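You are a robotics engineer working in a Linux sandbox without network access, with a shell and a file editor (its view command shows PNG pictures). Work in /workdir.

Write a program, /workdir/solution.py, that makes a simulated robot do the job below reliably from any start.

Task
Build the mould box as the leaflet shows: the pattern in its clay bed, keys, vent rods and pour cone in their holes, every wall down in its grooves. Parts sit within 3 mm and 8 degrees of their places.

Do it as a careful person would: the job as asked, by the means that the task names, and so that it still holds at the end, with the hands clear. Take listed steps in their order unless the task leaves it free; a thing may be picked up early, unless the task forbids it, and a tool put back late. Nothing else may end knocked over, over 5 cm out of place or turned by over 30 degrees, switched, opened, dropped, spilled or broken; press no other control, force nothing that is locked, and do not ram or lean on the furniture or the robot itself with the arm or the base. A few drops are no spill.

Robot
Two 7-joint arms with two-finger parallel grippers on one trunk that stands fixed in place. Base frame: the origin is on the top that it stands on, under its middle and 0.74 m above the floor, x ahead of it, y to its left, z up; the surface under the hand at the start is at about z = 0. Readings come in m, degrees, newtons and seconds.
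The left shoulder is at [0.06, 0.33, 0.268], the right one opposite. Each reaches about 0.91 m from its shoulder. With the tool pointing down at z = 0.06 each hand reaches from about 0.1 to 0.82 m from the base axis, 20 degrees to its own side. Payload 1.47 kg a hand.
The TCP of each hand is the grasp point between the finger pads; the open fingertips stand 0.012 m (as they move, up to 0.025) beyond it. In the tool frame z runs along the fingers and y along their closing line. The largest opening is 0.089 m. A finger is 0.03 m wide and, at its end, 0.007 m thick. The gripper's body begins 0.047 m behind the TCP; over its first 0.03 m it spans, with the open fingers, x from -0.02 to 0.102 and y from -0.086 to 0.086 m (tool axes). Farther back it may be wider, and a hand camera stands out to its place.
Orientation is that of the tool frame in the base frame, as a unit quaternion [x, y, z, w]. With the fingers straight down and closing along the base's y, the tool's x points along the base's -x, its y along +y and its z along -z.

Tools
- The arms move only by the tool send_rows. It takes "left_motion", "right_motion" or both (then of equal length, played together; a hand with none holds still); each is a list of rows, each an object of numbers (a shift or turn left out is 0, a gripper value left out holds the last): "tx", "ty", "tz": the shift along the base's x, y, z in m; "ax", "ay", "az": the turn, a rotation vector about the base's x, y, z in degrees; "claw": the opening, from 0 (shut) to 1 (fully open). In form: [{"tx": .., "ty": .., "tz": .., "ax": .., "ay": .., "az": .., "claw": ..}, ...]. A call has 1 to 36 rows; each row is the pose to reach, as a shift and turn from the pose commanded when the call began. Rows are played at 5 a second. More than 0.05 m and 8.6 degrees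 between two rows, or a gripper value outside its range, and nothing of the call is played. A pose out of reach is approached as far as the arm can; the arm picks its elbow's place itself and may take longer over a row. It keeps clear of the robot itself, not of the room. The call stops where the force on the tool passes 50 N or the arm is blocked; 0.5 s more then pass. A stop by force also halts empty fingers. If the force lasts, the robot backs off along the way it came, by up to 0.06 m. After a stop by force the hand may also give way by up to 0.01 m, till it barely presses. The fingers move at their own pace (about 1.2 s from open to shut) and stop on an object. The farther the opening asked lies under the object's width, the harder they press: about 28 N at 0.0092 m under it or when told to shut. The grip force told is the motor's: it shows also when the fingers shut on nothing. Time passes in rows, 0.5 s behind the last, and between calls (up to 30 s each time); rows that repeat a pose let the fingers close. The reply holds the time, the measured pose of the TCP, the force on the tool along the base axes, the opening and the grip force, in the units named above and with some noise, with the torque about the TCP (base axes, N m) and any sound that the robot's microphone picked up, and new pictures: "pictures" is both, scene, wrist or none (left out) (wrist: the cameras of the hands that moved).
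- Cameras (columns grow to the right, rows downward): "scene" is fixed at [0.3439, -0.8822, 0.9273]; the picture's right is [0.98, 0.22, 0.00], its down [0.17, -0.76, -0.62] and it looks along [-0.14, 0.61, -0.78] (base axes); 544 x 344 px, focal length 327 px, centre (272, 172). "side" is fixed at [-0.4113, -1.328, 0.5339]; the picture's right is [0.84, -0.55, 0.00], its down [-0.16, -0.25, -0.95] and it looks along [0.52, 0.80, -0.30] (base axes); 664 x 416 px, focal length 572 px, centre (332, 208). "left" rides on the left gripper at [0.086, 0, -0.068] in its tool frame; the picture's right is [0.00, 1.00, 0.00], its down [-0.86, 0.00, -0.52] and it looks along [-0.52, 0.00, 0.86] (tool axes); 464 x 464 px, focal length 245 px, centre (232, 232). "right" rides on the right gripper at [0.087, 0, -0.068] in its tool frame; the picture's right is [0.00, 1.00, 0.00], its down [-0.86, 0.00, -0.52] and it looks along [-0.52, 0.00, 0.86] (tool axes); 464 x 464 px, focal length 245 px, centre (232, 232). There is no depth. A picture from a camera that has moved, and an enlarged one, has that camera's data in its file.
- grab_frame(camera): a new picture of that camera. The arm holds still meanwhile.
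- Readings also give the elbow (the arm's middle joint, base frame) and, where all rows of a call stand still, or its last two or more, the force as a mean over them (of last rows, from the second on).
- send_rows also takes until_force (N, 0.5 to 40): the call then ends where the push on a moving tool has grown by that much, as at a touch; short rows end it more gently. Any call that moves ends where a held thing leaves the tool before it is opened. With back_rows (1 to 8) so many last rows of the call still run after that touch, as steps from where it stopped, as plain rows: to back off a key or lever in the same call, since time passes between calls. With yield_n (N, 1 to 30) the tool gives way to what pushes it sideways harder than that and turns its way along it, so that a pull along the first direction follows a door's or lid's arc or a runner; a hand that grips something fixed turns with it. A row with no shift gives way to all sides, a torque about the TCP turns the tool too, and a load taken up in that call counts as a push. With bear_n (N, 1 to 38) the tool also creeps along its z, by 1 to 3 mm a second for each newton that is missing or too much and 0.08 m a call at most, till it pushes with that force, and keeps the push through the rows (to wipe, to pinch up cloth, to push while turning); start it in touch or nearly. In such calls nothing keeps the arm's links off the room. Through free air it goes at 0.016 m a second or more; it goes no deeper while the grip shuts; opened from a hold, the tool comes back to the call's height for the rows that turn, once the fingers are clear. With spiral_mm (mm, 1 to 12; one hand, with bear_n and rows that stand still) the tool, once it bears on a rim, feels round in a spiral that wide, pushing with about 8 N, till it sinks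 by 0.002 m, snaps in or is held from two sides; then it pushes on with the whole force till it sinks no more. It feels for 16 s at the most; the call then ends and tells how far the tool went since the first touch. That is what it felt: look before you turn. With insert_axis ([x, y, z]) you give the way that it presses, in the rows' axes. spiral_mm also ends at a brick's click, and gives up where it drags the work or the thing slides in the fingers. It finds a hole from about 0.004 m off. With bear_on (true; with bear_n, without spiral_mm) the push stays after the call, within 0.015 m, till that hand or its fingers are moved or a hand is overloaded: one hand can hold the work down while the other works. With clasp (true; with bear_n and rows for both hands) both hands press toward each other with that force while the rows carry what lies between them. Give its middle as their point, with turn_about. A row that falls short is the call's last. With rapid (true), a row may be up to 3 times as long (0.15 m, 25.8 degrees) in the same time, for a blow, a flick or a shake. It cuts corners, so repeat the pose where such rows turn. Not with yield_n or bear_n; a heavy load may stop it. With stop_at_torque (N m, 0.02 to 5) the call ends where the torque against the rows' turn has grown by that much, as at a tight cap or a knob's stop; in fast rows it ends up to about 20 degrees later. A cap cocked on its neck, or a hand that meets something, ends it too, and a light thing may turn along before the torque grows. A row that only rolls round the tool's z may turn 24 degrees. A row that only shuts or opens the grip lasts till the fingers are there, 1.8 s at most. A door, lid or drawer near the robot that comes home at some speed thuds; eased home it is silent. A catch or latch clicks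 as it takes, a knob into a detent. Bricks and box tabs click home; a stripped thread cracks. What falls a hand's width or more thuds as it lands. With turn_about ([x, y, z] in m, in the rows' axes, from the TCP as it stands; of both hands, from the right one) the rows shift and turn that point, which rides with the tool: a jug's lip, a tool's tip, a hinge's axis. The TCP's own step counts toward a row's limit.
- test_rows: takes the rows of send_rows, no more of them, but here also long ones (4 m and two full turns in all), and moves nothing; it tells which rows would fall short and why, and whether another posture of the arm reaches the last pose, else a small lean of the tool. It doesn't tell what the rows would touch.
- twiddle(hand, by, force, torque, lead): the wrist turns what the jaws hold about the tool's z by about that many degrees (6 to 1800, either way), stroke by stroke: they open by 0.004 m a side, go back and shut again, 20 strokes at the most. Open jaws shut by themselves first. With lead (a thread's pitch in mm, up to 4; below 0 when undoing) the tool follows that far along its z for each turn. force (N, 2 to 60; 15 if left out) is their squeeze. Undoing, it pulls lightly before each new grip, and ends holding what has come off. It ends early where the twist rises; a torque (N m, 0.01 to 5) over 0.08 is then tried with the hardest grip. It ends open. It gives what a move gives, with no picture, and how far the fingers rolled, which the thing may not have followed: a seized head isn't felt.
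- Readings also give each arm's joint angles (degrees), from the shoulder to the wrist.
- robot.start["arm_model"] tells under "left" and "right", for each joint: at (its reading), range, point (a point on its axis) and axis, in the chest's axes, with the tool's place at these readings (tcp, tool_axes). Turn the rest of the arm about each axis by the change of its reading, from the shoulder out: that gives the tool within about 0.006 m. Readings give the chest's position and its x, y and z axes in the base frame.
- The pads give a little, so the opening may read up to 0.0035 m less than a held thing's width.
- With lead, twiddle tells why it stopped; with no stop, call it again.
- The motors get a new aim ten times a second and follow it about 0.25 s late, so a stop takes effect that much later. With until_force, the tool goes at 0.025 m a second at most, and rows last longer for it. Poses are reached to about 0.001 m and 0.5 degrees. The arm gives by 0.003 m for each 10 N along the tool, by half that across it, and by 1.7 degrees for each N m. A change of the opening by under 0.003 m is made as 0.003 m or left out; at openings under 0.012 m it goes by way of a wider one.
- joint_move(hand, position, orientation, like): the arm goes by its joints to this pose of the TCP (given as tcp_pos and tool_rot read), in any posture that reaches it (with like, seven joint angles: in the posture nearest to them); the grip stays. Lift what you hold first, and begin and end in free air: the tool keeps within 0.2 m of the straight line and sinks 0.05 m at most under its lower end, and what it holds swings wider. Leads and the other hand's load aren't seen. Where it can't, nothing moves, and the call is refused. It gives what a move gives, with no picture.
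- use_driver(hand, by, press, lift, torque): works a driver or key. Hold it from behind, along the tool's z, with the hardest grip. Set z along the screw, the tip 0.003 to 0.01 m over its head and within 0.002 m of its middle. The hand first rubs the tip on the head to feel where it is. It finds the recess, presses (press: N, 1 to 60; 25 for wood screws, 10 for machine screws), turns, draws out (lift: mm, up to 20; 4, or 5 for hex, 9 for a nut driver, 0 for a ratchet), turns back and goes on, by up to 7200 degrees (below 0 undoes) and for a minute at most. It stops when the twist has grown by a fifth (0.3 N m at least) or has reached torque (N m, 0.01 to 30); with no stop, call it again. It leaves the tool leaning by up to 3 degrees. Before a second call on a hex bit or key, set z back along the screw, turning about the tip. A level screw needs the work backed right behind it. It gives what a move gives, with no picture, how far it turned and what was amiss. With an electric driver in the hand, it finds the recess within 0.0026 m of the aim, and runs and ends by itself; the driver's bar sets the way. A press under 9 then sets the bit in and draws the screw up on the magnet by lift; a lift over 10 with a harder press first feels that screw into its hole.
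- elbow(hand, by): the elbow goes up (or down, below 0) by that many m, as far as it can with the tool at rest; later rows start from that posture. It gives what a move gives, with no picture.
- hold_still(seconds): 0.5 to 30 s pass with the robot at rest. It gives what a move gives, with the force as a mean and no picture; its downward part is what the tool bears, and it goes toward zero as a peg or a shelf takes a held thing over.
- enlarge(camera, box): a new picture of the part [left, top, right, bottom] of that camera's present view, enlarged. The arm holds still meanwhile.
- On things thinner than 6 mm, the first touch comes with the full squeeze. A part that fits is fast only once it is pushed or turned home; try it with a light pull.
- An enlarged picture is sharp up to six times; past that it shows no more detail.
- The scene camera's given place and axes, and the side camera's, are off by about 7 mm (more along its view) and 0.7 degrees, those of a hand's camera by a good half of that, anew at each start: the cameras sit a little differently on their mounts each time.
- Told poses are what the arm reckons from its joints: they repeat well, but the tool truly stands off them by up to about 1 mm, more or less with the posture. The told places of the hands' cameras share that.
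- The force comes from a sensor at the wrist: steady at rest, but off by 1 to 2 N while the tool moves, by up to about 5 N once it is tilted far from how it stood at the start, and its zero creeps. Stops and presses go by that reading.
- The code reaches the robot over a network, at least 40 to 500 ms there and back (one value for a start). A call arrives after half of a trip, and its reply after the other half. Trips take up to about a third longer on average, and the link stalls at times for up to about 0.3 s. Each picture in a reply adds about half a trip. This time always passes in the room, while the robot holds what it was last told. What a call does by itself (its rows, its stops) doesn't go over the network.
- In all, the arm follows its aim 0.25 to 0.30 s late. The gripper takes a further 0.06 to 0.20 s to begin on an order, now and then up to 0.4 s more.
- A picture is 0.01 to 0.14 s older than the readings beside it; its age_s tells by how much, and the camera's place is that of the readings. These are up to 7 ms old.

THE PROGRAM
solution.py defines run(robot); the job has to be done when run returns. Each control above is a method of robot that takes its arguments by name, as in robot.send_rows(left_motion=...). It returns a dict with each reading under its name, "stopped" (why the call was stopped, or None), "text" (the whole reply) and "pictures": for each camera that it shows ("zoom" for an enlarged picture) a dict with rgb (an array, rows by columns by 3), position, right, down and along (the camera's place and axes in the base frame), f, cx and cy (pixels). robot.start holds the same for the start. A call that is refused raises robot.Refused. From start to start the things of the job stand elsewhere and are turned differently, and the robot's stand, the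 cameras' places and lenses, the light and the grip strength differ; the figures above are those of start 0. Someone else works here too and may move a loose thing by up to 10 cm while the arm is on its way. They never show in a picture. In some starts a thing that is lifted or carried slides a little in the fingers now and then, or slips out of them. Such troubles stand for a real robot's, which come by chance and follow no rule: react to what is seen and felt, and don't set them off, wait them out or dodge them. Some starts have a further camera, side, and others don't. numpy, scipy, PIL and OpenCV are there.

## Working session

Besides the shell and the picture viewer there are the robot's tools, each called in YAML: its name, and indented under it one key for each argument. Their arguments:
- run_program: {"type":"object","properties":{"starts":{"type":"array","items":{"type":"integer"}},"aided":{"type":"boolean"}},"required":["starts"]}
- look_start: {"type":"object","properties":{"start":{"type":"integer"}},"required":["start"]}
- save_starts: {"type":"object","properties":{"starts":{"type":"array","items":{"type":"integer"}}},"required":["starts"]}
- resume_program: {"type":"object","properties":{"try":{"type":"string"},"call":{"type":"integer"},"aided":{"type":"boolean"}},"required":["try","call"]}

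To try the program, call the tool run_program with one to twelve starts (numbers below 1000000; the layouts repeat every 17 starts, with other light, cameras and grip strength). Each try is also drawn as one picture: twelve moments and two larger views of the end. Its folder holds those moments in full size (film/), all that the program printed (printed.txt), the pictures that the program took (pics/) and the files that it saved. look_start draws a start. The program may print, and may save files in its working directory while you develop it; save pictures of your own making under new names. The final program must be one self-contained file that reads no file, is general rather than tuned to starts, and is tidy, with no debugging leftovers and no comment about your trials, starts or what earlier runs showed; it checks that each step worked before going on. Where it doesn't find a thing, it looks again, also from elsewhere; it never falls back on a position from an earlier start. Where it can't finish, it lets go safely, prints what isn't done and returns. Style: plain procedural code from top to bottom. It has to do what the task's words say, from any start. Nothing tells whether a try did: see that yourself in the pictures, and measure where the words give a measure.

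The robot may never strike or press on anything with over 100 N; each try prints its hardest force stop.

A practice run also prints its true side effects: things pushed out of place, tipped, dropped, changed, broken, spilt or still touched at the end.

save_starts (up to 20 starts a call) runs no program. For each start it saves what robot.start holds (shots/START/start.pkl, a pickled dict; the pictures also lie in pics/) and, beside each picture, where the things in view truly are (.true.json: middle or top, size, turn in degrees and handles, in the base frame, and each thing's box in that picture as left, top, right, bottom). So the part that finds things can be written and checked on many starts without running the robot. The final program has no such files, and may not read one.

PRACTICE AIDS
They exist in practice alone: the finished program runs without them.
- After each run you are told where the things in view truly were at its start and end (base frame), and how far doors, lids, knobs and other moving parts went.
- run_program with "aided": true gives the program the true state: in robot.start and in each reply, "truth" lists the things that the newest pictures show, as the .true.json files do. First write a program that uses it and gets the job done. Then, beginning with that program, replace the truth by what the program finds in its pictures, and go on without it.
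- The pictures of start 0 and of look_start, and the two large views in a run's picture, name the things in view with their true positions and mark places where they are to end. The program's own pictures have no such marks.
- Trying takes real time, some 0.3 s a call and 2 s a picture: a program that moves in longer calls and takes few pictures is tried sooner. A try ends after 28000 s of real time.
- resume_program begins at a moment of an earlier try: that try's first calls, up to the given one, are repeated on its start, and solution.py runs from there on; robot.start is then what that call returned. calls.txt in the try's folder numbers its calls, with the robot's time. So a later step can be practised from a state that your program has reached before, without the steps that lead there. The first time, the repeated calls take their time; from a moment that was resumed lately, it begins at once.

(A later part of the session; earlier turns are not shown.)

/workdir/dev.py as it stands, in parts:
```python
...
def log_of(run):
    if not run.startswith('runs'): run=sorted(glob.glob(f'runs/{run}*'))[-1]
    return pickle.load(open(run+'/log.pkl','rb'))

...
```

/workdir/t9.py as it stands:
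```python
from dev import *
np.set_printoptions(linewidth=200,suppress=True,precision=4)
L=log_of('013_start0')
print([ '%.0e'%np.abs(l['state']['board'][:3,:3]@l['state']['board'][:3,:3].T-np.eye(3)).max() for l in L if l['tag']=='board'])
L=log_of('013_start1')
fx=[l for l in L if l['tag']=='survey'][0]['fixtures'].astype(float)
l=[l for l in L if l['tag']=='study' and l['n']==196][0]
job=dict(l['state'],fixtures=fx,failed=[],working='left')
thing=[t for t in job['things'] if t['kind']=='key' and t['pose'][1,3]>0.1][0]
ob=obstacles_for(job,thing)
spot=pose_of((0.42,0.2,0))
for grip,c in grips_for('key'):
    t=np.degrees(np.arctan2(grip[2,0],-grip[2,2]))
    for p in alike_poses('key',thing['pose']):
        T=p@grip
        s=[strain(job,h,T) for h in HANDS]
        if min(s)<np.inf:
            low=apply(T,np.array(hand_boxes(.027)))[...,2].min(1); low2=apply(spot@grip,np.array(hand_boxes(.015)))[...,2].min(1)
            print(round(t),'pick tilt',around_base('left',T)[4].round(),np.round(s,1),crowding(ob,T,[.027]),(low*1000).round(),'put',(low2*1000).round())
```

```bash
cd /workdir && sed -n 96,106p runs/013_start12/calls.txt | cut -c1-250; grep -Ev 'wall {|notches|inspect .* True|stations' runs/013_start12/dev.txt | cut -c1-230 | grep -E "plan|test|trouble|spiral|again|down|put .*wall|!!" | sed -n 12,75p
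```

```text
96 159.1 s send_rows
97 159.1 s grab_frame
98 159.7 s test_rows
99 159.8 s test_rows
100 164.0 s send_rows
101 164.1 s grab_frame
102 165.0 s send_rows
103 165.8 s send_rows
104 167.4 s send_rows
105 170.4 s send_rows
106 170.5 s test_rows
[386 t595] trouble {'text': 'key: the right arm fell short'}
[454 t697] plan key right cost 3.6 [0.19, -60.52, 0.04, -89.48, 0.0] -> [0.2, 55.92, 0.08, -36.79, 0.0]  play 12 cpu 146
[457 t705] trouble {'text': 'key: the right arm fell short'}
[525 t817] plan key right cost 3.6 [0.19, -60.58, 0.04, 90.58, 0.0] -> [0.2, 55.88, 0.08, -36.69, -0.0]  play 12 cpu 169
[528 t821] trouble {'text': 'key: the right arm fell short'}
[595 t919] test {'hand': 'right', 'end': [0.1878, -60.5545, 0.0265, -119.4455, 0.0], 'rows': 32, 'why': '(row 27: joint 2, 7 at its end (1 is at the shoulder); short by 0.006 '}
[597 t919] plan key right cost 4.4 [0.19, -60.55, 0.04, 120.55, 0.0] -> [0.2, 55.9, 0.08, -36.69, 0.0]  play 12 cpu 192
[613 t940] plan key right cost 3.0 [0.31, -42.61, 0.04, -47.39, -0.0] -> [0.31, 59.52, 0.08, -40.35, 0.0]  play 12 cpu 193
[629 t963] plan key right cost 4.9 [0.27, -54.0, 0.04, -6.0, -0.0] -> [0.25, 71.39, 0.08, -52.19, 0.0]  play 12 cpu 194
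[645 t986] plan rod right cost 3.9 [0.28, -5.88, 0.07, 5.88, 0.0] -> [0.31, 66.88, 0.1, -77.6, 0.0]  play 12 cpu 194
[661 t1008] plan rod right cost 4.4 [0.28, -14.97, 0.07, -0.03, 0.0] -> [0.29, 72.1, 0.1, -23.0, 0.0]  play 12 cpu 195
[676 t1030] test {'hand': 'right', 'end': [0.0938, -52.0175, 0.0455, 7.0175, -20.0], 'rows': 25, 'why': "(row 21: the arm would meet the robot's body; short by 0.003 m and 0.0"}
[677 t1030] test {'hand': 'right', 'end': [0.0937, -52.5266, 0.0455, -22.4734, -20.0], 'rows': 26, 'why': "(row 22: the arm would meet the robot's body; short by 0.005 m and 0.0"}
[678 t1030] test {'hand': 'right', 'end': [0.0949, -52.3657, 0.0449, -7.6343, -35.0], 'rows': 25, 'why': "(row 21: the arm would meet the robot's body; short by 0.004 m and 0.0"}
[679 t1030] test {'hand': 'right', 'end': [0.0947, -51.5199, 0.0449, 21.5199, -35.0], 'rows': 25, 'why': "(row 21: the arm would meet the robot's body; short by 0.009 m and 0.0"}
[680 t1030] test {'hand': 'right', 'end': [0.0944, -53.1558, 0.0449, -36.8442, -35.0], 'rows': 28, 'why': "(row 24: the arm would meet the robot's body; short by 0.009 m and 0.0"}
[681 t1030] test {'hand': 'right', 'end': [0.0935, -51.5399, 0.0455, 36.5399, -20.0], 'rows': 25, 'why': "(row 21: the arm would meet the robot's body; short by 0.005 m and 0.0"}
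[682 t1030] test {'hand': 'right', 'end': [0.0939, -50.8285, 0.0449, 50.8285, -35.0], 'rows': 25, 'why': "(row 21: the arm would meet the robot's body; short by 0.003 m and 0.0"}
[683 t1030] test {'hand': 'right', 'end': [0.0933, -53.691, 0.0449, -66.309, -35.0], 'rows': 32, 'why': "(row 28: the arm would meet the robot's body; short by 0.005 m and 0.0"}
[684 t1030] test {'hand': 'right', 'end': [0.0932, -52.9369, 0.0455, -52.0631, -20.0], 'rows': 30, 'why': "(row 26: the arm would meet the robot's body; short by 0.006 m and 0.0"}
[685 t1030] test {'hand': 'right', 'end': [0.0933, -53.691, 0.0449, 113.691, 35.0], 'rows': 25, 'why': "(row 21: the arm would meet the robot's body; short by 0.011 m and 0.0"}
[686 t1030] test {'hand': 'right', 'end': [0.0933, -50.5992, 0.0449, -114.4008, 35.0], 'rows': 36, 'why': "(row 32: the arm would meet the robot's body; short by 0.015 m and 0.0"}
[687 t1030] test {'hand': 'right', 'end': [0.0926, -50.4713, 0.0449, 80.4713, -35.0], 'rows': 25, 'why': "(row 21: the arm would meet the robot's body; short by 0.033 m and 0.0"}
[688 t1030] test {'hand': 'right', 'end': [0.0932, -52.9369, 0.0455, 127.9369, 20.0], 'rows': 25, 'why': "(row 21: the arm would meet the robot's body; short by 0.015 m and 0.0"}
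[689 t1030] test {'hand': 'right', 'end': [0.0932, -51.3525, 0.0455, -128.6475, 20.0], 'rows': 36, 'why': "(row 32: the arm would meet the robot's body; short by 0.03 m and 0.0 "}
[690 t1030] test {'hand': 'right', 'end': [0.0944, -53.1558, 0.0449, 143.1558, 35.0], 'rows': 25, 'why': "(row 21: the arm would meet the robot's body; short by 0.012 m and 0.0"}
[691 t1030] test {'hand': 'right', 'end': [0.0944, -51.1425, 0.0449, -143.8575, 35.0], 'rows': 36, 'why': "(row 33: the arm would meet the robot's body; short by 0.034 m and 0.0"}
[692 t1030] test {'hand': 'right', 'end': [0.0919, -53.8239, 0.0449, -96.1761, -35.0], 'rows': 36, 'why': '(row 26: joint 2, 7 at its end (1 is at the shoulder); short by 0.005 '}
[693 t1030] test {'hand': 'right', 'end': [0.0919, -50.4556, 0.0449, -84.5444, 35.0], 'rows': 34, 'why': "(row 30: the arm would meet the robot's body; short by 0.036 m and 0.0"}
[694 t1030] test {'hand': 'right', 'end': [0.0919, -53.8239, 0.0449, 83.8239, 35.0], 'rows': 25, 'why': "(row 20: the arm would meet the robot's body; short by 0.014 m and 0.0"}
[695 t1030] test {'hand': 'right', 'end': [0.0967, -46.4236, 0.0504, 61.4236, -25.0], 'rows': 24, 'why': "(row 20: the arm would meet the robot's body; short by 0.013 m and 0.0"}
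[697 t1030] plan cone right cost 10.1 [0.11, -51.0, 0.06, 6.0, -45.0] -> [0.23, 40.85, 0.1, -21.71, -45.0]  play 12 cpu 197
[713 t1056] plan post right cost 0.4 [0.47, 40.11, 0.08, -32.22, 0.0] -> [0.26, 31.99, 0.09, 77.11, 0.0]  play 12 cpu 197
[730 t1082] plan post left cost 2.8 [0.58, -48.8, 0.08, 43.61, 0.0] -> [0.37, -64.56, 0.09, -96.5, 0.0]  play 12 cpu 198
[748 t1117] plan post right cost 4.2 [0.35, -2.11, 0.08, 62.71, -20.0] -> [0.14, 43.94, 0.09, 65.13, -20.0]  play 12 cpu 198
[752 t1121] plan post right cost 3.7 [0.35, -2.51, 0.08, -25.14, -20.0] -> [0.14, 43.94, 0.09, 65.13, -20.0]  play 12 cpu 198
[769 t1151] plan post left cost 6.8 [0.54, -14.76, 0.08, -57.3, 20.0] -> [0.38, -83.94, 0.09, -76.28, 20.0]  play 12 cpu 199
[773 t1161] test {'hand': 'right', 'end': [0.7384, 44.5585, 0.0696, -26.0795, 20.0], 'rows': 36, 'why': '(row 26: the arm is stretched; short by 0.019 m and 0.0 degrees; anoth'}
[775 t1161] plan post left cost 7.4 [0.55, -15.14, 0.08, 123.62, 20.0] -> [0.38, -83.94, 0.09, -76.28, 20.0]  play 12 cpu 200
[792 t1191] plan short wall left cost 3.7 [0.3, -38.9, 0.08, -56.41, -0.0] -> [0.37, -74.39, 0.1, -86.48, -0.0]  play 12 cpu 200
[803 t1213] put short wall short -1.4 [0.3, -0.4, -1.4] [0.1, 0.2, -0.1] [-0.3, -1.2, 0.9] 
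[809 t1222] plan short wall right cost 3.9 [0.56, 60.67, 0.08, 23.87, -0.0] -> [0.23, 33.93, 0.1, -14.61, 0.0]  play 12 cpu 201
[821 t1246] put short wall short 60.4 [0.5, 0.7, 60.4] [0.3, -0.4, 0.0] [-1.2, 0.4, 1.1] 
[822 t1263] spiral short wall short 60.2 [-1.3, 1.5, 60.2] [0.3, -1.0, 1.4] [-0.6, -0.5, 8.4] t: 1262.8
[822 t1263] again {}
[827 t1268] put short wall short 60.7 [1.3, 0.4, 60.7] [0.3, -0.1, -0.3] [-1.2, 0.4, 0.7] 
[828 t1285] spiral short wall short 60.8 [2.6, 2.9, 60.8] [0.1, -0.2, -0.8] [-2.5, -0.8, 8.6] t: 1285.2
[828 t1285] again {}
[829 t1286] trouble {'text': 'short wall: the right arm fell short'}
[834 t1295] down {'kind': 'short wall', 'short': -0.0005}
[903 t1379] test {'hand': 'left', 'end': [0.4073, -52.7047, 0.2, -115.2953, -0.0], 'rows': 30, 'why': "(row 24: the arm would meet the robot's body; short by 0.001 m and 65."}
[904 t1379] test {'hand': 'left', 'end': [0.4073, -52.7047, 0.28, -115.2953, -0.0], 'rows': 29, 'why': "(row 24: the arm would meet the robot's body; short by 0.001 m and 64."}
[914 t1396] plan rod left cost 9.3 [0.39, -76.53, 0.1, 6.04, -0.09] -> [0.39, -76.8, 0.1, 5.99, 0.0]  play 12 cpu 215
[931 t1424] plan short wall right cost 4.0 [0.57, 60.77, 0.08, 23.58, 0.0] -> [0.23, 34.15, 0.1, -14.68, 0.0]  play 12 cpu 216
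[943 t1452] put short wall short -1.1 [0.5, 0.1, -1.1] [-0.0, 0.1, 0.2] [-1.4, 0.2, 1.2] 
[948 t1455] plan long wall right cost 1.0 [0.56, 56.03, 0.08, 28.62, -0.0] -> [0.3, 50.97, 0.1, 58.4, -0.0]  play 12 cpu 216
[959 t1476] put long wall short -0.4 [-0.0, -0.2, -0.4] [0.3, 0.2, 0.1] [-0.7, 0.9, 0.4] 
[964 t1480] plan long wall right cost 3.7 [0.58, 52.71, 0.08, 31.86, -0.0] -> [0.21, 69.29, 0.1, 40.01, -0.0]  play 12 cpu 217
[975 t1501] put long wall short -0.1 [-0.0, 1.3, -0.1] [0.2, -0.1, 0.1] [-1.1, 0.5, 0.9] 
[978 t1504] trouble {'text': 'long wall: the long wall does not sit right'}
[1072 t1645] plan rod right cost 9.0 [0.31, 66.76, 0.1, 53.24, -0.0] -> [0.31, 66.82, 0.1, 42.52, 0.0]  play 12 cpu 235
[1088 t1665] plan rod right cost 9.8 [0.29, 71.92, 0.12, 33.08, -0.0] -> [0.29, 72.24, 0.1, 37.4, -0.0]  play 12 cpu 237
[1111 t1694] trouble {'text': 'check: a rod does not sit right'}
[1204 t1827] plan rod left cost 8.8 [0.39, -76.64, 0.11, 1.64, 0.0] -> [0.39, -76.91, 0.1, 6.5, -0.0]  play 12 cpu 260
```

```bash
cd /workdir && cat > solution.py <<'E'
def run(robot):
    print(robot.start.get('text','')[:900])
    print(robot.test_rows(right_motion=[{'tz':-0.027}])['text'])
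    r=robot.send_rows(right_motion=[{'tz':-0.027}]); print(r['text'])
    r=robot.hold_still(seconds=1); print(r['right_tcp_pos'], r['right_joint angles'])
    r=robot.send_rows(right_motion=[{'tz':0.027}]); print(r['right_tcp_pos'], r['right_joint angles'])
    r=robot.send_rows(right_motion=[{'tz':-0.009*i} for i in (1,2,3)]); print(r['right_tcp_pos'], r['right_joint angles'])
E
sed -i "s/sorted(glob.glob(f'runs\/{run}\*'))\[-1\]/f'runs\/{run}'/" dev.py; python3 t9.py | tail -n +2
```

```text
-35 pick tilt 55.0 [5.2 8.1] inf [ 12. -15.  -5. -15.  -5.  19.  11.  93.  61.  59.] put [ 51.  12.  22.  12.  22.  66.  90.  20.  51. 141.]
35 pick tilt -55.0 [inf 8.1] inf [ 12. -15.  -5. -15.  -5.  19.  28. -46. -24.  59.] put [ 51.  12.  22.  12.  22.  66.  78. 118. 111. 141.]
-35 pick tilt 55.0 [4.8 7.5] inf [ 28.   1.  11.   1.  11.  36.  27. 109.  77.  75.] put [ 43.   3.  14.   3.  14.  58.  81.  12.  43. 132.]
35 pick tilt -55.0 [inf 7.4] inf [ 28.   1.  11.   1.  11.  36.  44. -30.  -8.  75.] put [ 43.   3.  14.   3.  14.  58.  70. 109. 102. 132.]
-45 pick tilt 45.0 [3.2 5.3] inf [ 35.   1.  12.   1.  12.  46.  48. 110.  90. 104.] put [ 35.   1.  12.   1.  12.  46.  62. -10.  16. 104.]
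45 pick tilt -45.0 [inf 5.3] inf [ 35.   1.  12.   1.  12.  46.  62. -11.  16. 104.] put [ 35.   1.  12.   1.  12.  46.  48. 110.  90. 104.]
-55 pick tilt 35.0 [2.4 3.8] inf [ 40.   1.  12.   1.  12.  55.  67. 107. 100. 130.] put [ 28.   0.  11.   0.  11.  35.  43. -31.  -9.  74.]
55 pick tilt -35.0 [inf 3.8] inf [ 40.   1.  12.   1.  12.  55.  79.   9.  40. 130.] put [ 28.   0.  11.   0.  11.  35.  27. 109.  76.  74.]
-90 pick tilt 0.0 [0.  1.1] 0.0 [ 50.   2.  10.   2.  10.  73. 116.  73. 111. 186.] put [  1.   1.   8.   1.   8.  -7. -27. -87. -87. -38.]
90 pick tilt 0.0 [inf 1.1] 0.0 [ 50.   2.  10.   2.  10.  73. 116.  73. 111. 186.] put [  1.   1.   8.   1.   8.  -7. -47.  83.  17. -38.]
-135 pick tilt -45.0 [3.  4.4] inf [ 30.  -4.   7.  -4.   7.  41.  58. -15.  12.  99.] put [ -69.  -29.  -24.  -29.  -24.  -89. -145. -138. -177. -252.]
-125 pick tilt -35.0 [2.4 3.6] 0.0 [ 38.  -2.   9.  -2.   9.  53.  76.   7.  38. 127.] put [ -57.  -24.  -18.  -24.  -18.  -75. -126. -135. -166. -215.]
125 pick tilt 35.0 [inf 3.6] 0.0 [ 38.  -2.   9.  -2.   9.  53.  65. 104.  97. 127.] put [ -57.  -24.  -18.  -24.  -18.  -75. -142.    5.  -81. -215.]
135 pick tilt 45.0 [inf 4.4] inf [ 30.  -4.   7.  -4.   7.  41.  43. 105.  85.  99.] put [ -69.  -29.  -24.  -29.  -24.  -89. -160.  -18. -104. -252.]
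```

resume_program:
  try: "013_start12"
  call: 100

```text
start 12: the program ran to its end; ended at 169 s after 5 calls; force stops 0; side effects: none; picture: runs/014_start12/film.png
truly, at the start (base frame, m): moulding board middle [0.191, -0.117, 0.026], turned -71.0 degrees; small bottle pattern middle [0.498, -0.422, 0.028], turned 168.0 degrees; mould key middle [0.221, -0.551, 0.015], turned -42.0 degrees; mould key middle [0.499, -0.234, 0.015], turned 15.0 degrees; mould key middle [0.289, -0.542, 0.015], turned 110.0 degrees; mould key middle [0.152, -0.493, 0.015], turned -133.0 degrees; vent rod middle [0.335, -0.358, 0.036], turned -92.0 degrees; vent rod middle [0.333, -0.403, 0.036], turned -92.0 degrees; pour cone middle [0.117, -0.403, 0.029], turned -157.0 degrees; corner post middle [0.412, -0.344, 0.044], turned -118.0 degrees; corner post middle [0.442, -0.107, 0.044], turned -4.0 degrees; corner post middle [0.42, -0.027, 0.044], turned 6.0 degrees; corner post middle [0.588, 0.189, 0.044], turned -161.0 degrees; short box wall middle [0.296, 0.139, 0.042], turned -95.0 degrees; short box wall middle [0.334, 0.135, 0.042], turned -95.0 degrees; long box wall middle [0.372, 0.132, 0.042], turned -95.0 degrees
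truly, at the end (base frame, m): moulding board middle [0.191, -0.117, 0.026], turned -71.0 degrees; small bottle pattern middle [0.191, -0.116, 0.051], turned 18.0 degrees; mould key middle [0.221, -0.551, 0.015], turned -42.0 degrees; mould key middle [0.239, -0.142, 0.055], turned 20.0 degrees; mould key middle [0.289, -0.542, 0.015], turned 110.0 degrees; mould key middle [0.152, -0.493, 0.015], turned -133.0 degrees; vent rod middle [0.335, -0.358, 0.036], turned -92.0 degrees; vent rod middle [0.333, -0.403, 0.036], turned -92.0 degrees; pour cone middle [0.117, -0.403, 0.029], turned -157.0 degrees; corner post middle [0.412, -0.344, 0.044], turned -118.0 degrees; corner post middle [0.442, -0.107, 0.044], turned -4.0 degrees; corner post middle [0.42, -0.027, 0.044], turned 6.0 degrees; corner post middle [0.588, 0.189, 0.044], turned -161.0 degrees; short box wall middle [0.296, 0.139, 0.042], turned -95.0 degrees; short box wall middle [0.334, 0.135, 0.042], turned -95.0 degrees; long box wall middle [0.372, 0.132, 0.042], turned -95.0 degrees
t: 164.0
left_tcp_pos: [0.1731, 0.6404, 0.36]
left_tool_rot: [0.984, -0.176, 0.0, -0.002]
left_ft_force: [-0.2, -0.1, -0.3]
left_moment: [0.01, -0.04, 0.02]
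left_gripper_width: 0.089
left_gripper_force: 0.0
left_joint angles: [-28.4, -34.1, -29.0, 121.4, -15.9, 89.1, -73.1]
left_elbow: [-0.0628, 0.2918, 0.536]
right_tcp_pos: [0.1525, -0.494, 0.0887]
right_tool_rot: [0.865, -0.502, 0.0, 0.001]
right_ft_force: [0.0, 0.2, 0.0]
right_moment: [-0.01, -0.01, 0.0]
right_gripper_width: 0.0269
right_gripper_force: 0.0
right_joint angles: [-74.5, -56.1, 21.8, 180.9, 21.9, 55.2, -14.5]
right_elbow: [0.021, -0.117, 0.4719]
right joints allow a turn about the tool's z of: [10.0, -160.0]
chest position: [-0.0001, 0.0, 0.2681]
chest axes: [[1.0, -0.0001, 0.0], [0.0001, 1.0, 0.0], [0.0, 0.0, 1.0]]
right hand would fall short: row 1 (row 1: the arm would meet the robot's body; short by 0.026 m and 0.0 degrees; another posture of the arm reaches the last pose)
t: 164.9
left_tcp_pos: [0.1731, 0.6406, 0.36]
left_tool_rot: [0.985, -0.175, -0.001, -0.001]
left_ft_force: [-0.1, 0.0, -0.3]
left_moment: [0.0, -0.02, 0.02]
left_gripper_width: 0.089
left_gripper_force: 0.2
left_joint angles: [-28.4, -34.0, -29.1, 121.3, -15.9, 89.1, -73.1]
left_elbow: [-0.0629, 0.2931, 0.5369]
right_tcp_pos: [0.1524, -0.4937, 0.0876]
right_tool_rot: [0.865, -0.502, 0.001, 0.0]
right_ft_force: [0.1, 0.1, 0.0]
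right_moment: [-0.02, 0.02, 0.01]
right_gripper_width: 0.0262
right_gripper_force: 0.0
right_joint angles: [-75.7, -56.4, 23.7, 181.1, 24.0, 55.3, -15.9]
right_elbow: [0.027, -0.1138, 0.4699]
right hand out of reach, approached as far as the arm can: row 1 (row 1: the arm would meet the robot's body; short by 0.026 m and 0.0 degrees)
right joints allow a turn about the tool's z of: [0.0, -160.0]
chest position: [0.0, 0.0, 0.2681]
chest axes: [[1.0, 0.0, 0.0], [0.0, 1.0, 0.0], [0.0, 0.0, 1.0]]
[0.1525, -0.4937, 0.0877] [-75.7, -56.4, 23.6, 181.1, 24.0, 55.4, -15.9]
[0.1525, -0.4936, 0.1143] [-76.8, -61.4, 21.4, 178.1, 21.1, 63.0, -15.8]
[0.1526, -0.4934, 0.0876] [-75.8, -56.4, 24.0, 181.0, 24.2, 55.5, -16.0]
```

```bash
cd /workdir && ls && wc -l src/*.py && cat build.py && cat src/a_head.py src/b_model.py
```

```text
ba0.py
build.py
cal9.pkl
cals.pkl
colstat.py
dev.py
ed.py
exp_survey.py
exp_track.py
explib.py
meas1.py
meas2.py
meas3.py
mont.py
mosaic.py
mounts011.pkl
pics
runs
sheet.py
shots
solution.py
src
src_v1
start0
summ.py
t1.py
t10.py
t2.py
t3.py
t4.py
t5.py
t6.py
t7.py
t8.py
t9.py
v1.py
view
   81 src/a_head.py
   86 src/b_model.py
  165 src/c_motion.py
   96 src/d_vision.py
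  223 src/e_fit.py
  239 src/f_find.py
  245 src/g_plan.py
  439 src/h_job.py
   74 src/x_dev.py
 1648 total
import glob,sys
src=''.join(open(f).read() for f in sorted(glob.glob('/workdir/src/[a-w]_*.py')))
if 'dev' in sys.argv[1:]:
    src+=open('/workdir/src/x_dev.py').read()
    for f in sys.argv[2:]: src+='\n'+open(f).read()
else: src=''.join(l for l in src.splitlines(True) if not l.rstrip().endswith('#dev'))
compile(src,'solution.py','exec'); open('/workdir/solution.py','w').write(src); print(len(src.splitlines()),'lines')
"""Builds the mould box: pattern, keys, vent rods, pour cone, corner posts, short walls, long walls."""
import collections
import contextlib
import functools
import itertools

import cv2
import numpy as np
from scipy import ndimage
from scipy.spatial import ConvexHull, KDTree
from scipy.spatial.transform import Rotation

MM = 0.001
HANDS = ("left", "right")
SIDE = {"left": 1, "right": -1}
SHOULDER = {"left": np.array([0.06, 0.33, 0.268]), "right": np.array([0.06, -0.33, 0.268])}
FULL_OPENING = 0.0888
UP = np.array([0.0, 0.0, 1.0])


# ---------------------------------------------------------------- poses (4 x 4 matrices, degrees)

def unit(v):
    return v / np.linalg.norm(v, axis=-1, keepdims=True)


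def wrap(angle):
    return (angle + 180.0) % 360.0 - 180.0


def heading(v):
    return np.degrees(np.arctan2(v[1], v[0]))


def pose_of(position=(0, 0, 0), turn=(0, 0, 0)):
    pose = np.eye(4)
    pose[:3, :3] = Rotation.from_rotvec(turn, degrees=True).as_matrix()
    pose[:3, 3] = position
    return pose


def turn_of(matrix):
    return Rotation.from_matrix(matrix[:3, :3]).as_rotvec(degrees=True)


def inverse(pose):
    back = np.eye(4)
    back[:3, :3] = pose[:3, :3].T
    back[:3, 3] = -pose[:3, 3] @ pose[:3, :3]
    return back


def apply(pose, points):
    return np.asarray(points) @ pose[:3, :3].T + pose[:3, 3]


def shifted(pose, by):
    moved = pose.copy()
    moved[:3, 3] += by
    return moved


def gap_between(first, second):
    """How far two poses lie apart, and by how many degrees they are turned."""
    cosine = (np.trace(first[:3, :3].T @ second[:3, :3]) - 1) / 2
    return np.linalg.norm(second[:3, 3] - first[:3, 3]), np.degrees(np.arccos(np.clip(cosine, -1, 1)))


def is_near(first, second, shift, turn):
    return all(np.less_equal(gap_between(first, second), (shift, turn)))


def blend(first, second, part):
    pose = pose_of(turn=turn_of(second @ inverse(first)) * part) @ first
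    pose[:3, 3] = first[:3, 3] + (second[:3, 3] - first[:3, 3]) * part
    return pose


def tool_pose(position, yaw, tilt=0.0):
    """Fingers down with the camera's side toward yaw; a tilt above 0 lifts the camera's side."""
    return pose_of(position, (0, 0, yaw)) @ pose_of(turn=(0, -tilt, 0)) @ pose_of(turn=(180, 0, 0))


# ---------------------------------------------------------------- shapes (lists of convex pieces, given in mm)

def box(x, y, z):
    return np.array(list(itertools.product(x, y, z))) * MM


def lathe(*profile):
    angles = np.radians(np.arange(0, 360, 15))
    return np.array([(r * np.cos(a), r * np.sin(a), z) for r, z in profile for a in angles]) * MM


# A part's frame has its origin in the middle of its foot and z along its height; bulk is how high up its colour
# is thickest. rests are the heights of that point (mm) and the slopes of z from the vertical in which it stays put.
# A post has its grooves on its +x and +y faces.
PARTS = {
    "pattern": dict(colour="pale", length=0.118, bulk=0.045, width=0.040, rests=[(28, 90), (19.9, 91.4), (45, 0)],
                    shape=[lathe((21, 0), (19.5, 63), (10, 85)), lathe((10, 85), (9.7, 118))]),
    "key": dict(colour="red", length=0.029, bulk=0.018, width=0.0148, rests=[(18, 0), (7.4, 90), (11, 180)],
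                shape=[lathe((2.8, 0), (4, 2), (4, 12)),
                       lathe((7.4, 12), (7.4, 21), (6.9, 24), (5.3, 26.8), (2.9, 28.5), (0.1, 29))]),
    "rod": dict(colour="brass", length=0.060, bulk=0.030, width=0.006, rests=[(36, 0), (3, 90)],
                shape=[lathe((2, 0), (3, 1.5), (3, 58.5), (2, 60))]),
    "cone": dict(colour="blue", length=0.058, bulk=0.040, width=0.0285, rests=[(40, 0), (12.7, 80.2), (18, 180)],
                 shape=[lathe((3.6, 0), (5, 2), (5, 12)), lathe((8, 12), (8, 24)),
                        lathe((8, 24), (14.25, 48), (14.25, 58))]),
    "post": dict(colour="orange", length=0.088, bulk=0.044, width=0.0258, rests=[(44, 0), (12.9, 90)],
                 shape=[box((-12.9, 12.9), (-12.9, 12.9), (0, 88))]),
    "short wall": dict(colour="white", length=0.072, bulk=0.036, width=0.006, rests=[(42, 0)],
                       shape=[box((-55.5, 55.5), (-3, 3), (0, 72))]),
    "long wall": dict(colour="white", length=0.072, bulk=0.036, width=0.006, rests=[(42, 0)],
                      shape=[box((-93.5, 93.5), (-3, 3), (0, 72))]),
}
ROUND = ("pattern", "key", "rod", "cone")
WALLS = ("short wall", "long wall")
HEADED = ("pattern", "key", "cone")

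# The board's frame lies on the table under its middle, with x toward the pour cone's hole.
CLAY_TOP = 0.052
BOARD_SHAPE = [box((-128, 128), (-90, 90), (0, 24)), box((-95.6, 95.6), (-47.3, 47.3), (24, 52)),
               box((-85.2, 85.2), (-57.7, 57.7), (24, 52))]
CLAY_OUTLINE = [(95.6, 47.3), (85.2, 47.3), (85.2, 57.7), (-85.2, 57.7), (-85.2, 47.3), (-95.6, 47.3)]
BED_OUTLINE = [(-60.35, 21.35), (2.8, 19.9), (24.8, 10.55), (58.35, 9.85)]
HOLE_RADIUS = {"key": 4.2, "rod": 3.2, "cone": 5.2}

# The places of the parts in the leaflet's order: kind, foot (mm), turn (degrees), depth it goes in (mm).
PLACES = [
    ("pattern", (-60, 0, 51.6), (0, 90, 0), 21.4),
    ("key", (40, 36, 40), (0, 0, 0), 12), ("key", (40, -36, 40), (0, 0, 0), 12),
    ("key", (-40, 40, 40), (0, 0, 0), 12), ("key", (-40, -40, 40), (0, 0, 0), 12),
    ("rod", (-75, 18, 38), (0, 0, 0), 14), ("rod", (-75, -18, 38), (0, 0, 0), 14),
    ("cone", (74, 0, 40), (0, 0, 0), 12),
    ("post", (100, 62, 10.4), (0, 0, 180), 13.6), ("post", (-100, 62, 10.4), (0, 0, -90), 13.6),
    ("post", (-100, -62, 10.4), (0, 0, 0), 13.6), ("post", (100, -62, 10.4), (0, 0, 90), 13.6),
    ("short wall", (100, 0, 24), (0, 0, 90), 74.4), ("short wall", (-100, 0, 24), (0, 0, 90), 74.4),
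    ("long wall", (0, 62, 24), (0, 0, 0), 74.4), ("long wall", (0, -62, 24), (0, 0, 0), 74.4),
]


# Edges of an open finger as its hand's camera sees them, in the tool's frame (mm).
FINGERTIP_EDGES = [((15, 51.8, 3.5), (15, 51.8, 9.5)), ((15, 51.1, 10.5), (15, 47.8, 10.5)),
                   ((13, 44.6, 11), (-13, 44.6, 11)), ((-15, 44.6, 9), (-15, 44.6, -14))]
# The room that a held part may take, in the tool's frame.
LOAD_BOX = box((-95, 95), (-22, 22), (0, 100))


def fingertip(opening):
    """How far the fingertips stand beyond the TCP."""
    return np.sqrt(0.055 ** 2 - (opening / 2 - 0.009) ** 2) - 0.030


def finger_boxes(opening):
    gap, tip = opening / 2 / MM, fingertip(opening) / MM
    boxes = [box((-16, 16), (-gap - 42, gap + 42), (-80, tip - 48))]
    for side in (1, -1):
        boxes.append(box((-16, 16), (side * gap, side * (gap + 7)), (tip - 48, tip)))
        boxes.append(box((-9, 9), (side * gap, side * (gap + 13.5)), (tip - 48, tip - 8)))
    return boxes


def hand_boxes(opening):
    return finger_boxes(opening) + [
        box((-24, 24), (-62, 62), (-100, -47)), box((-64, 44), (-62, 62), (-160, -90)),
        box((66, 104), (-18, 18), (-90, -47)), box((0, 104), (-14, 14), (-145, -85)),
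        box((-55, 55), (-55, 55), (-300, -160))]
```

```bash
cd /workdir && cat src/c_motion.py src/d_vision.py
```

```text
# ---------------------------------------------------------------- moving the arms

class Trouble(Exception):
    """A step did not work."""


def note(job, reply):
    job["now"].update({name: value for name, value in reply.items() if name.startswith(HANDS)})
    return reply


def measured(job, hand):
    pose = pose_of(job["now"][hand + "_tcp_pos"])
    pose[:3, :3] = Rotation.from_quat(job["now"][hand + "_tool_rot"]).as_matrix()
    return pose


def opening_of(job, hand):
    return job["now"][hand + "_gripper_width"]


def rows_for(start, poses, opening=None):
    claw = {} if opening is None else {"claw": float(np.clip(opening / FULL_OPENING, 0, 1))}
    steps = [np.r_[pose[:3, 3] - start[:3, 3], turn_of(pose @ inverse(start))].tolist() for pose in poses]
    return [dict(zip(("tx", "ty", "tz", "ax", "ay", "az"), step), **claw) for step in steps]


def straight(start, goal, step=0.04):
    shift, turn = gap_between(start, goal)
    count = int(max(shift / step, turn / 7.5)) + 1
    return [blend(start, goal, part) for part in np.arange(1, count + 1) / count]


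def send(job, hand, poses, opening=None, **options):
    """Moves the tool through these poses in one call; returns why it stopped, or None.

    Rows count from the pose last commanded. That is kept as the hand's aim, and held close to the readings.
    """
    rows = rows_for(job["aim"][hand], poses, opening)
    stopped = note(job, job["robot"].send_rows(**{hand + "_motion": rows}, **options))["stopped"]
    arrived = not stopped and "bear_n" not in options and is_near(measured(job, hand), poses[-1], 0.002, 1.5)
    job["aim"][hand] = blend(poses[-1], measured(job, hand), 0.2 if arrived else 1.0)
    return stopped


def follow(job, hand, poses, opening=None):
    """Moves the tool through these poses in free air and checks that it got there."""
    for part in np.array_split(np.arange(len(poses)), len(poses) // 30 + 1):
        stopped = send(job, hand, straight(job["aim"][hand], poses[part[0]]) + [poses[i] for i in part[1:]], opening)
        if stopped:
            raise Trouble(f"the {hand} arm was {stopped}")
        if not is_near(measured(job, hand), poses[part[-1]], 0.006, 3):
            job["failed"].append((hand, poses[-1]))
            raise Trouble(f"the {hand} arm fell short")


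def move(job, hand, goal, opening=None, step=0.04):
    follow(job, hand, straight(job["aim"][hand], goal, step), opening)


def rise(job, hand, by, step=0.04):
    move(job, hand, shifted(job["aim"][hand], UP * by), step=step)


def feel(job, hand, goal, force):
    """Moves slowly toward goal till the tool meets that force; returns how far above goal it ends."""
    start = job["aim"][hand]
    stopped = send(job, hand, straight(start, goal, max(0.003, gap_between(start, goal)[0] / 34)), until_force=force)
    if not stopped and not is_near(measured(job, hand), goal, 0.004, 3):
        job["failed"].append((hand, goal))
        raise Trouble(f"the {hand} arm fell short")
    return measured(job, hand)[2, 3] - goal[2, 3]


def set_opening(job, hand, opening):
    send(job, hand, [job["aim"][hand]] * 3, opening)


def around_base(hand, pose):
    """A pose as seen from the arm's base: radius, bearing, height, the hand's turn from the bearing, its tilt."""
    offset = pose[:3, 3] - SHOULDER[hand]
    yaw = heading(pose[:3, 1]) + 90.0
    lean = pose[0, 2] * np.cos(np.radians(yaw)) + pose[1, 2] * np.sin(np.radians(yaw))
    return np.array([np.hypot(*offset[:2]), heading(offset), pose[2, 3], wrap(yaw - heading(offset)),
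                     np.degrees(np.arctan2(lean, -pose[2, 2]))])


def from_base(hand, radius, bearing, height, turn, tilt):
    position = apply(pose_of((*SHOULDER[hand][:2], height), (0, 0, bearing)), [radius, 0, 0])
    return tool_pose(position, bearing + turn, tilt)


def sweep(hand, first, last):
    """Poses from one place round the arm's base to another; the wrist never winds past its seam."""
    change = last - first
    length = np.linalg.norm([change[0], change[2], np.radians(change[1]) * max(first[0], last[0])])
    count = int(max(length / 0.045, np.hypot(change[1] + change[3], change[4]) / 8)) + 1
    return [from_base(hand, *(first + change * part)) for part in np.arange(1, count + 1) / count]


def clearance(points, pose, boxes, enough=0.012):
    """The distance from the boxes of a hand in this pose to the nearest point, up to enough."""
    local = apply(inverse(pose), points)
    corners = np.vstack(boxes)
    local = local[((local > corners.min(0) - enough) & (local < corners.max(0) + enough)).all(1)]
    gaps = [np.maximum(np.maximum(piece.min(0) - local, local - piece.max(0)), 0) for piece in boxes]
    return min(np.sqrt((gap ** 2).sum(1).min(initial=enough ** 2)) for gap in gaps)


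def route(job, hand, start, goal, wrist=None):
    """Poses up from start, across over everything and down to goal. wrist is the last joint's angle at start."""
    ends = [around_base(hand, start), around_base(hand, goal)]
    if wrist is not None:
        ends[0][3] = SIDE[hand] * wrist + wrap(ends[0][3] - SIDE[hand] * wrist)
    if is_near(start, goal, 0.02, 15) and abs(ends[1][3] - ends[0][3]) < 90:
        return straight(start, goal)
    tall, boxes = job["fixtures"][job["fixtures"][:, 2] > 0.1], hand_boxes(0.05) + [LOAD_BOX]
    for height in (0.22, 0.26, 0.30, 0.34, 0.38):
        tops = [np.r_[max(end[0], 0.2), end[1], max(end[2], height), end[3:]] for end in ends]
        if all(clearance(tall, pose, boxes) > 0.004 for pose in sweep(hand, *tops)[:-1]):
            break
    stops = [ends[0], tops[0], tops[1], ends[1]]
    poses = [pose for first, last in zip(stops, stops[1:]) if np.abs(last - first).max() > 0.002
             for pose in sweep(hand, first, last)]
    return poses[:-1] + [goal]


def route_from_here(job, hand, goal):
    return route(job, hand, job["aim"][hand], goal, job["now"][hand + "_joint angles"][6])


def in_reach(job, hand, poses, opening=None):
    """Asks the robot whether the arm can follow these poses from where it is."""
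    chosen = [poses[i] for i in np.unique(np.linspace(0, len(poses) - 1, 36).round().astype(int))]
    try:
        reply = job["robot"].test_rows(**{hand + "_motion": rows_for(job["aim"][hand], chosen, opening)})
    except job["robot"].Refused:
        DEV('test refused', n=len(poses))  #dev
        return False
    if "fall short" in reply["text"]: DEV('test', hand=hand, end=around_base(hand, poses[-1]), rows=len(chosen), why=reply["text"][reply["text"].find('('):][:70].replace('\n', ' '))  #dev
    return "fall short" not in reply["text"]


def station(hand, bearing, radius=0.37, height=0.38, turn=-90, tilt=15):
    """A high pose from which a hand looks at the table; bearing and turn count toward the arm's own side."""
    return from_base(hand, radius, bearing * SIDE[hand], height, turn * SIDE[hand], tilt)


def park(job, hand):
    rest = station(hand, 70, 0.33, 0.36, tilt=0)
    if not is_near(measured(job, hand), rest, 0.02, 180):
        follow(job, hand, route_from_here(job, hand, rest))


def other(hand):
    return HANDS[1 - HANDS.index(hand)]


def travel(job, hand, goal, opening=None):
    """Takes the hand to goal over the top of everything, with the other arm out of the way."""
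    park(job, other(hand))
    follow(job, hand, route_from_here(job, hand, goal), opening)
    job["working"] = hand


# ---------------------------------------------------------------- pictures

def told_pose(picture):
    pose = pose_of(picture["position"])
    pose[:3, :3] = Rotation.from_matrix(np.c_[picture["right"], picture["down"], picture["along"]]).as_matrix()
    return pose


def make_shot(job, hand, picture):
    """A hand camera's picture with its pose and a mask of what the fingers leave free."""
    told = told_pose(picture)
    shot = dict(hand=hand, told=told, pose=told @ job["mount"][hand], tool=told @ job["bracket"][hand],
                rgb=picture["rgb"].astype(np.float32), f=picture["f"],
                centre=np.array([picture["cx"], picture["cy"]]) - 0.5, cast=job["cast"][hand], maps={}, counts=True)
    fingers = [apply(shot["tool"], piece) for piece in finger_boxes(opening_of(job, hand))]
    shot["free"] = ~covered(shot, fingers, 0.012 * shot["f"])
    return shot


def look(job, hand):
    return make_shot(job, hand, job["robot"].grab_frame(camera=hand)["pictures"][hand])


def look_closer(job, shot, points):
    """An enlarged picture of the part of a shot in which these points lie; the hand has not moved since."""
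    pixels, full = project(shot, points), len(shot["rgb"])
    size = int(np.clip(np.ptp(pixels, axis=0).max() + 30, full / 4, full))
    left, top = np.clip((pixels.min(0) + pixels.max(0) - size) / 2, 0, full - size).astype(int).tolist()
    reply = job["robot"].enlarge(camera=shot["hand"], box=[left, top, left + size, top + size])
    return make_shot(job, shot["hand"], reply["pictures"]["zoom"])


def project(shot, points):
    local = apply(inverse(shot["pose"]), points)
    return local[..., :2] / np.maximum(local[..., 2:], 0.005) * shot["f"] + shot["centre"]


def pixel_size(shot, point):
    return apply(inverse(shot["pose"]), point)[2] / shot["f"]


def sample(image, pixels):
    """The image's values at these pixels; 0 outside of it."""
    grid = np.asarray(pixels, np.float32).reshape(len(pixels), -1, 2)
    values = cv2.remap(image.astype(np.float32, copy=False), grid, None, cv2.INTER_LINEAR)
    return values.reshape(np.shape(pixels)[:-1] + image.shape[2:])


def covered(shot, pieces, margin=0.0):
    """The pixels that these convex pieces cover, and a margin of so many pixels around them."""
    mask = np.zeros(shot["rgb"].shape[:2], np.uint8)
    for piece in pieces:
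        pixels = np.clip(project(shot, piece), -3000, 3000)
        cv2.fillConvexPoly(mask, cv2.convexHull(np.int32(np.round(pixels * 8))), 1, shift=3)
    if margin > 0:
        return cv2.distanceTransform(1 - mask, cv2.DIST_L2, 3) <= margin
    return mask > 0


def placed_shape(kind, pose):
    return [apply(pose, piece) for piece in PARTS[kind]["shape"]]


def log_colour(shot):
    """ln(red / green), ln(green / blue) and ln(green) of each pixel."""
    logs = np.log(cv2.GaussianBlur(shot["rgb"], (0, 0), 0.7) + 4)
    return logs[..., 0] - logs[..., 1], logs[..., 1] - logs[..., 2], logs[..., 1]


def ramp(values, low, high):
    return np.clip((values - low) / (high - low), 0, 1)


def likeness(shot, colour):
    """How much each pixel looks like this material (0 to 1), with the table's colour as the neutral one."""
    if not shot["maps"]:
        a, b, light = log_colour(shot)
        a, b = a - shot["cast"][0], b - shot["cast"][1]
        light = light - np.percentile(light[shot["free"]], 60) if shot["free"].any() else light
        lit = ramp(light, -2.2, -1.7)
        green = ramp(b / 2 - a, 0.07, 0.14) * ramp(np.abs(b), 0.25, 0.15)
        maps = dict(
            red=ramp(a - b, 0.25, 0.7),
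            orange=ramp(a - 0.2 * b, 0.22, 0.4) * ramp(b - 0.3 * a, 0.0, 0.2) * lit,
            brass=ramp(b - 1.8 * a, -0.12, 0.04) * ramp(b - a, 0.1, 0.26) * ramp(b, 0.25, 0.45) * lit,
            blue=ramp(-b, 0.35, 0.55) * lit,
            green=green * lit,
            white=ramp(-a - b, 0.04, 0.14) * ramp(b, -0.45, -0.35) * ramp(light, -0.7, -0.3) * (1 - green),
            wood=ramp(a + b, 0.18, 0.33) * ramp(a, 0.45, 0.35) * lit,
            pale=ramp(a + b, 0.06, 0.14) * ramp(a + b, 0.45, 0.36) * ramp(light, -1.0, -0.1),
            dark=ramp(-a - b, 0.1, 0.2) * ramp(light, 0.0, -0.4),
            light=light, any=np.ones_like(light))
        shot["maps"] = {name: np.float16(values) for name, values in maps.items()}
    return np.float32(shot["maps"][colour]) * shot["counts"]
```

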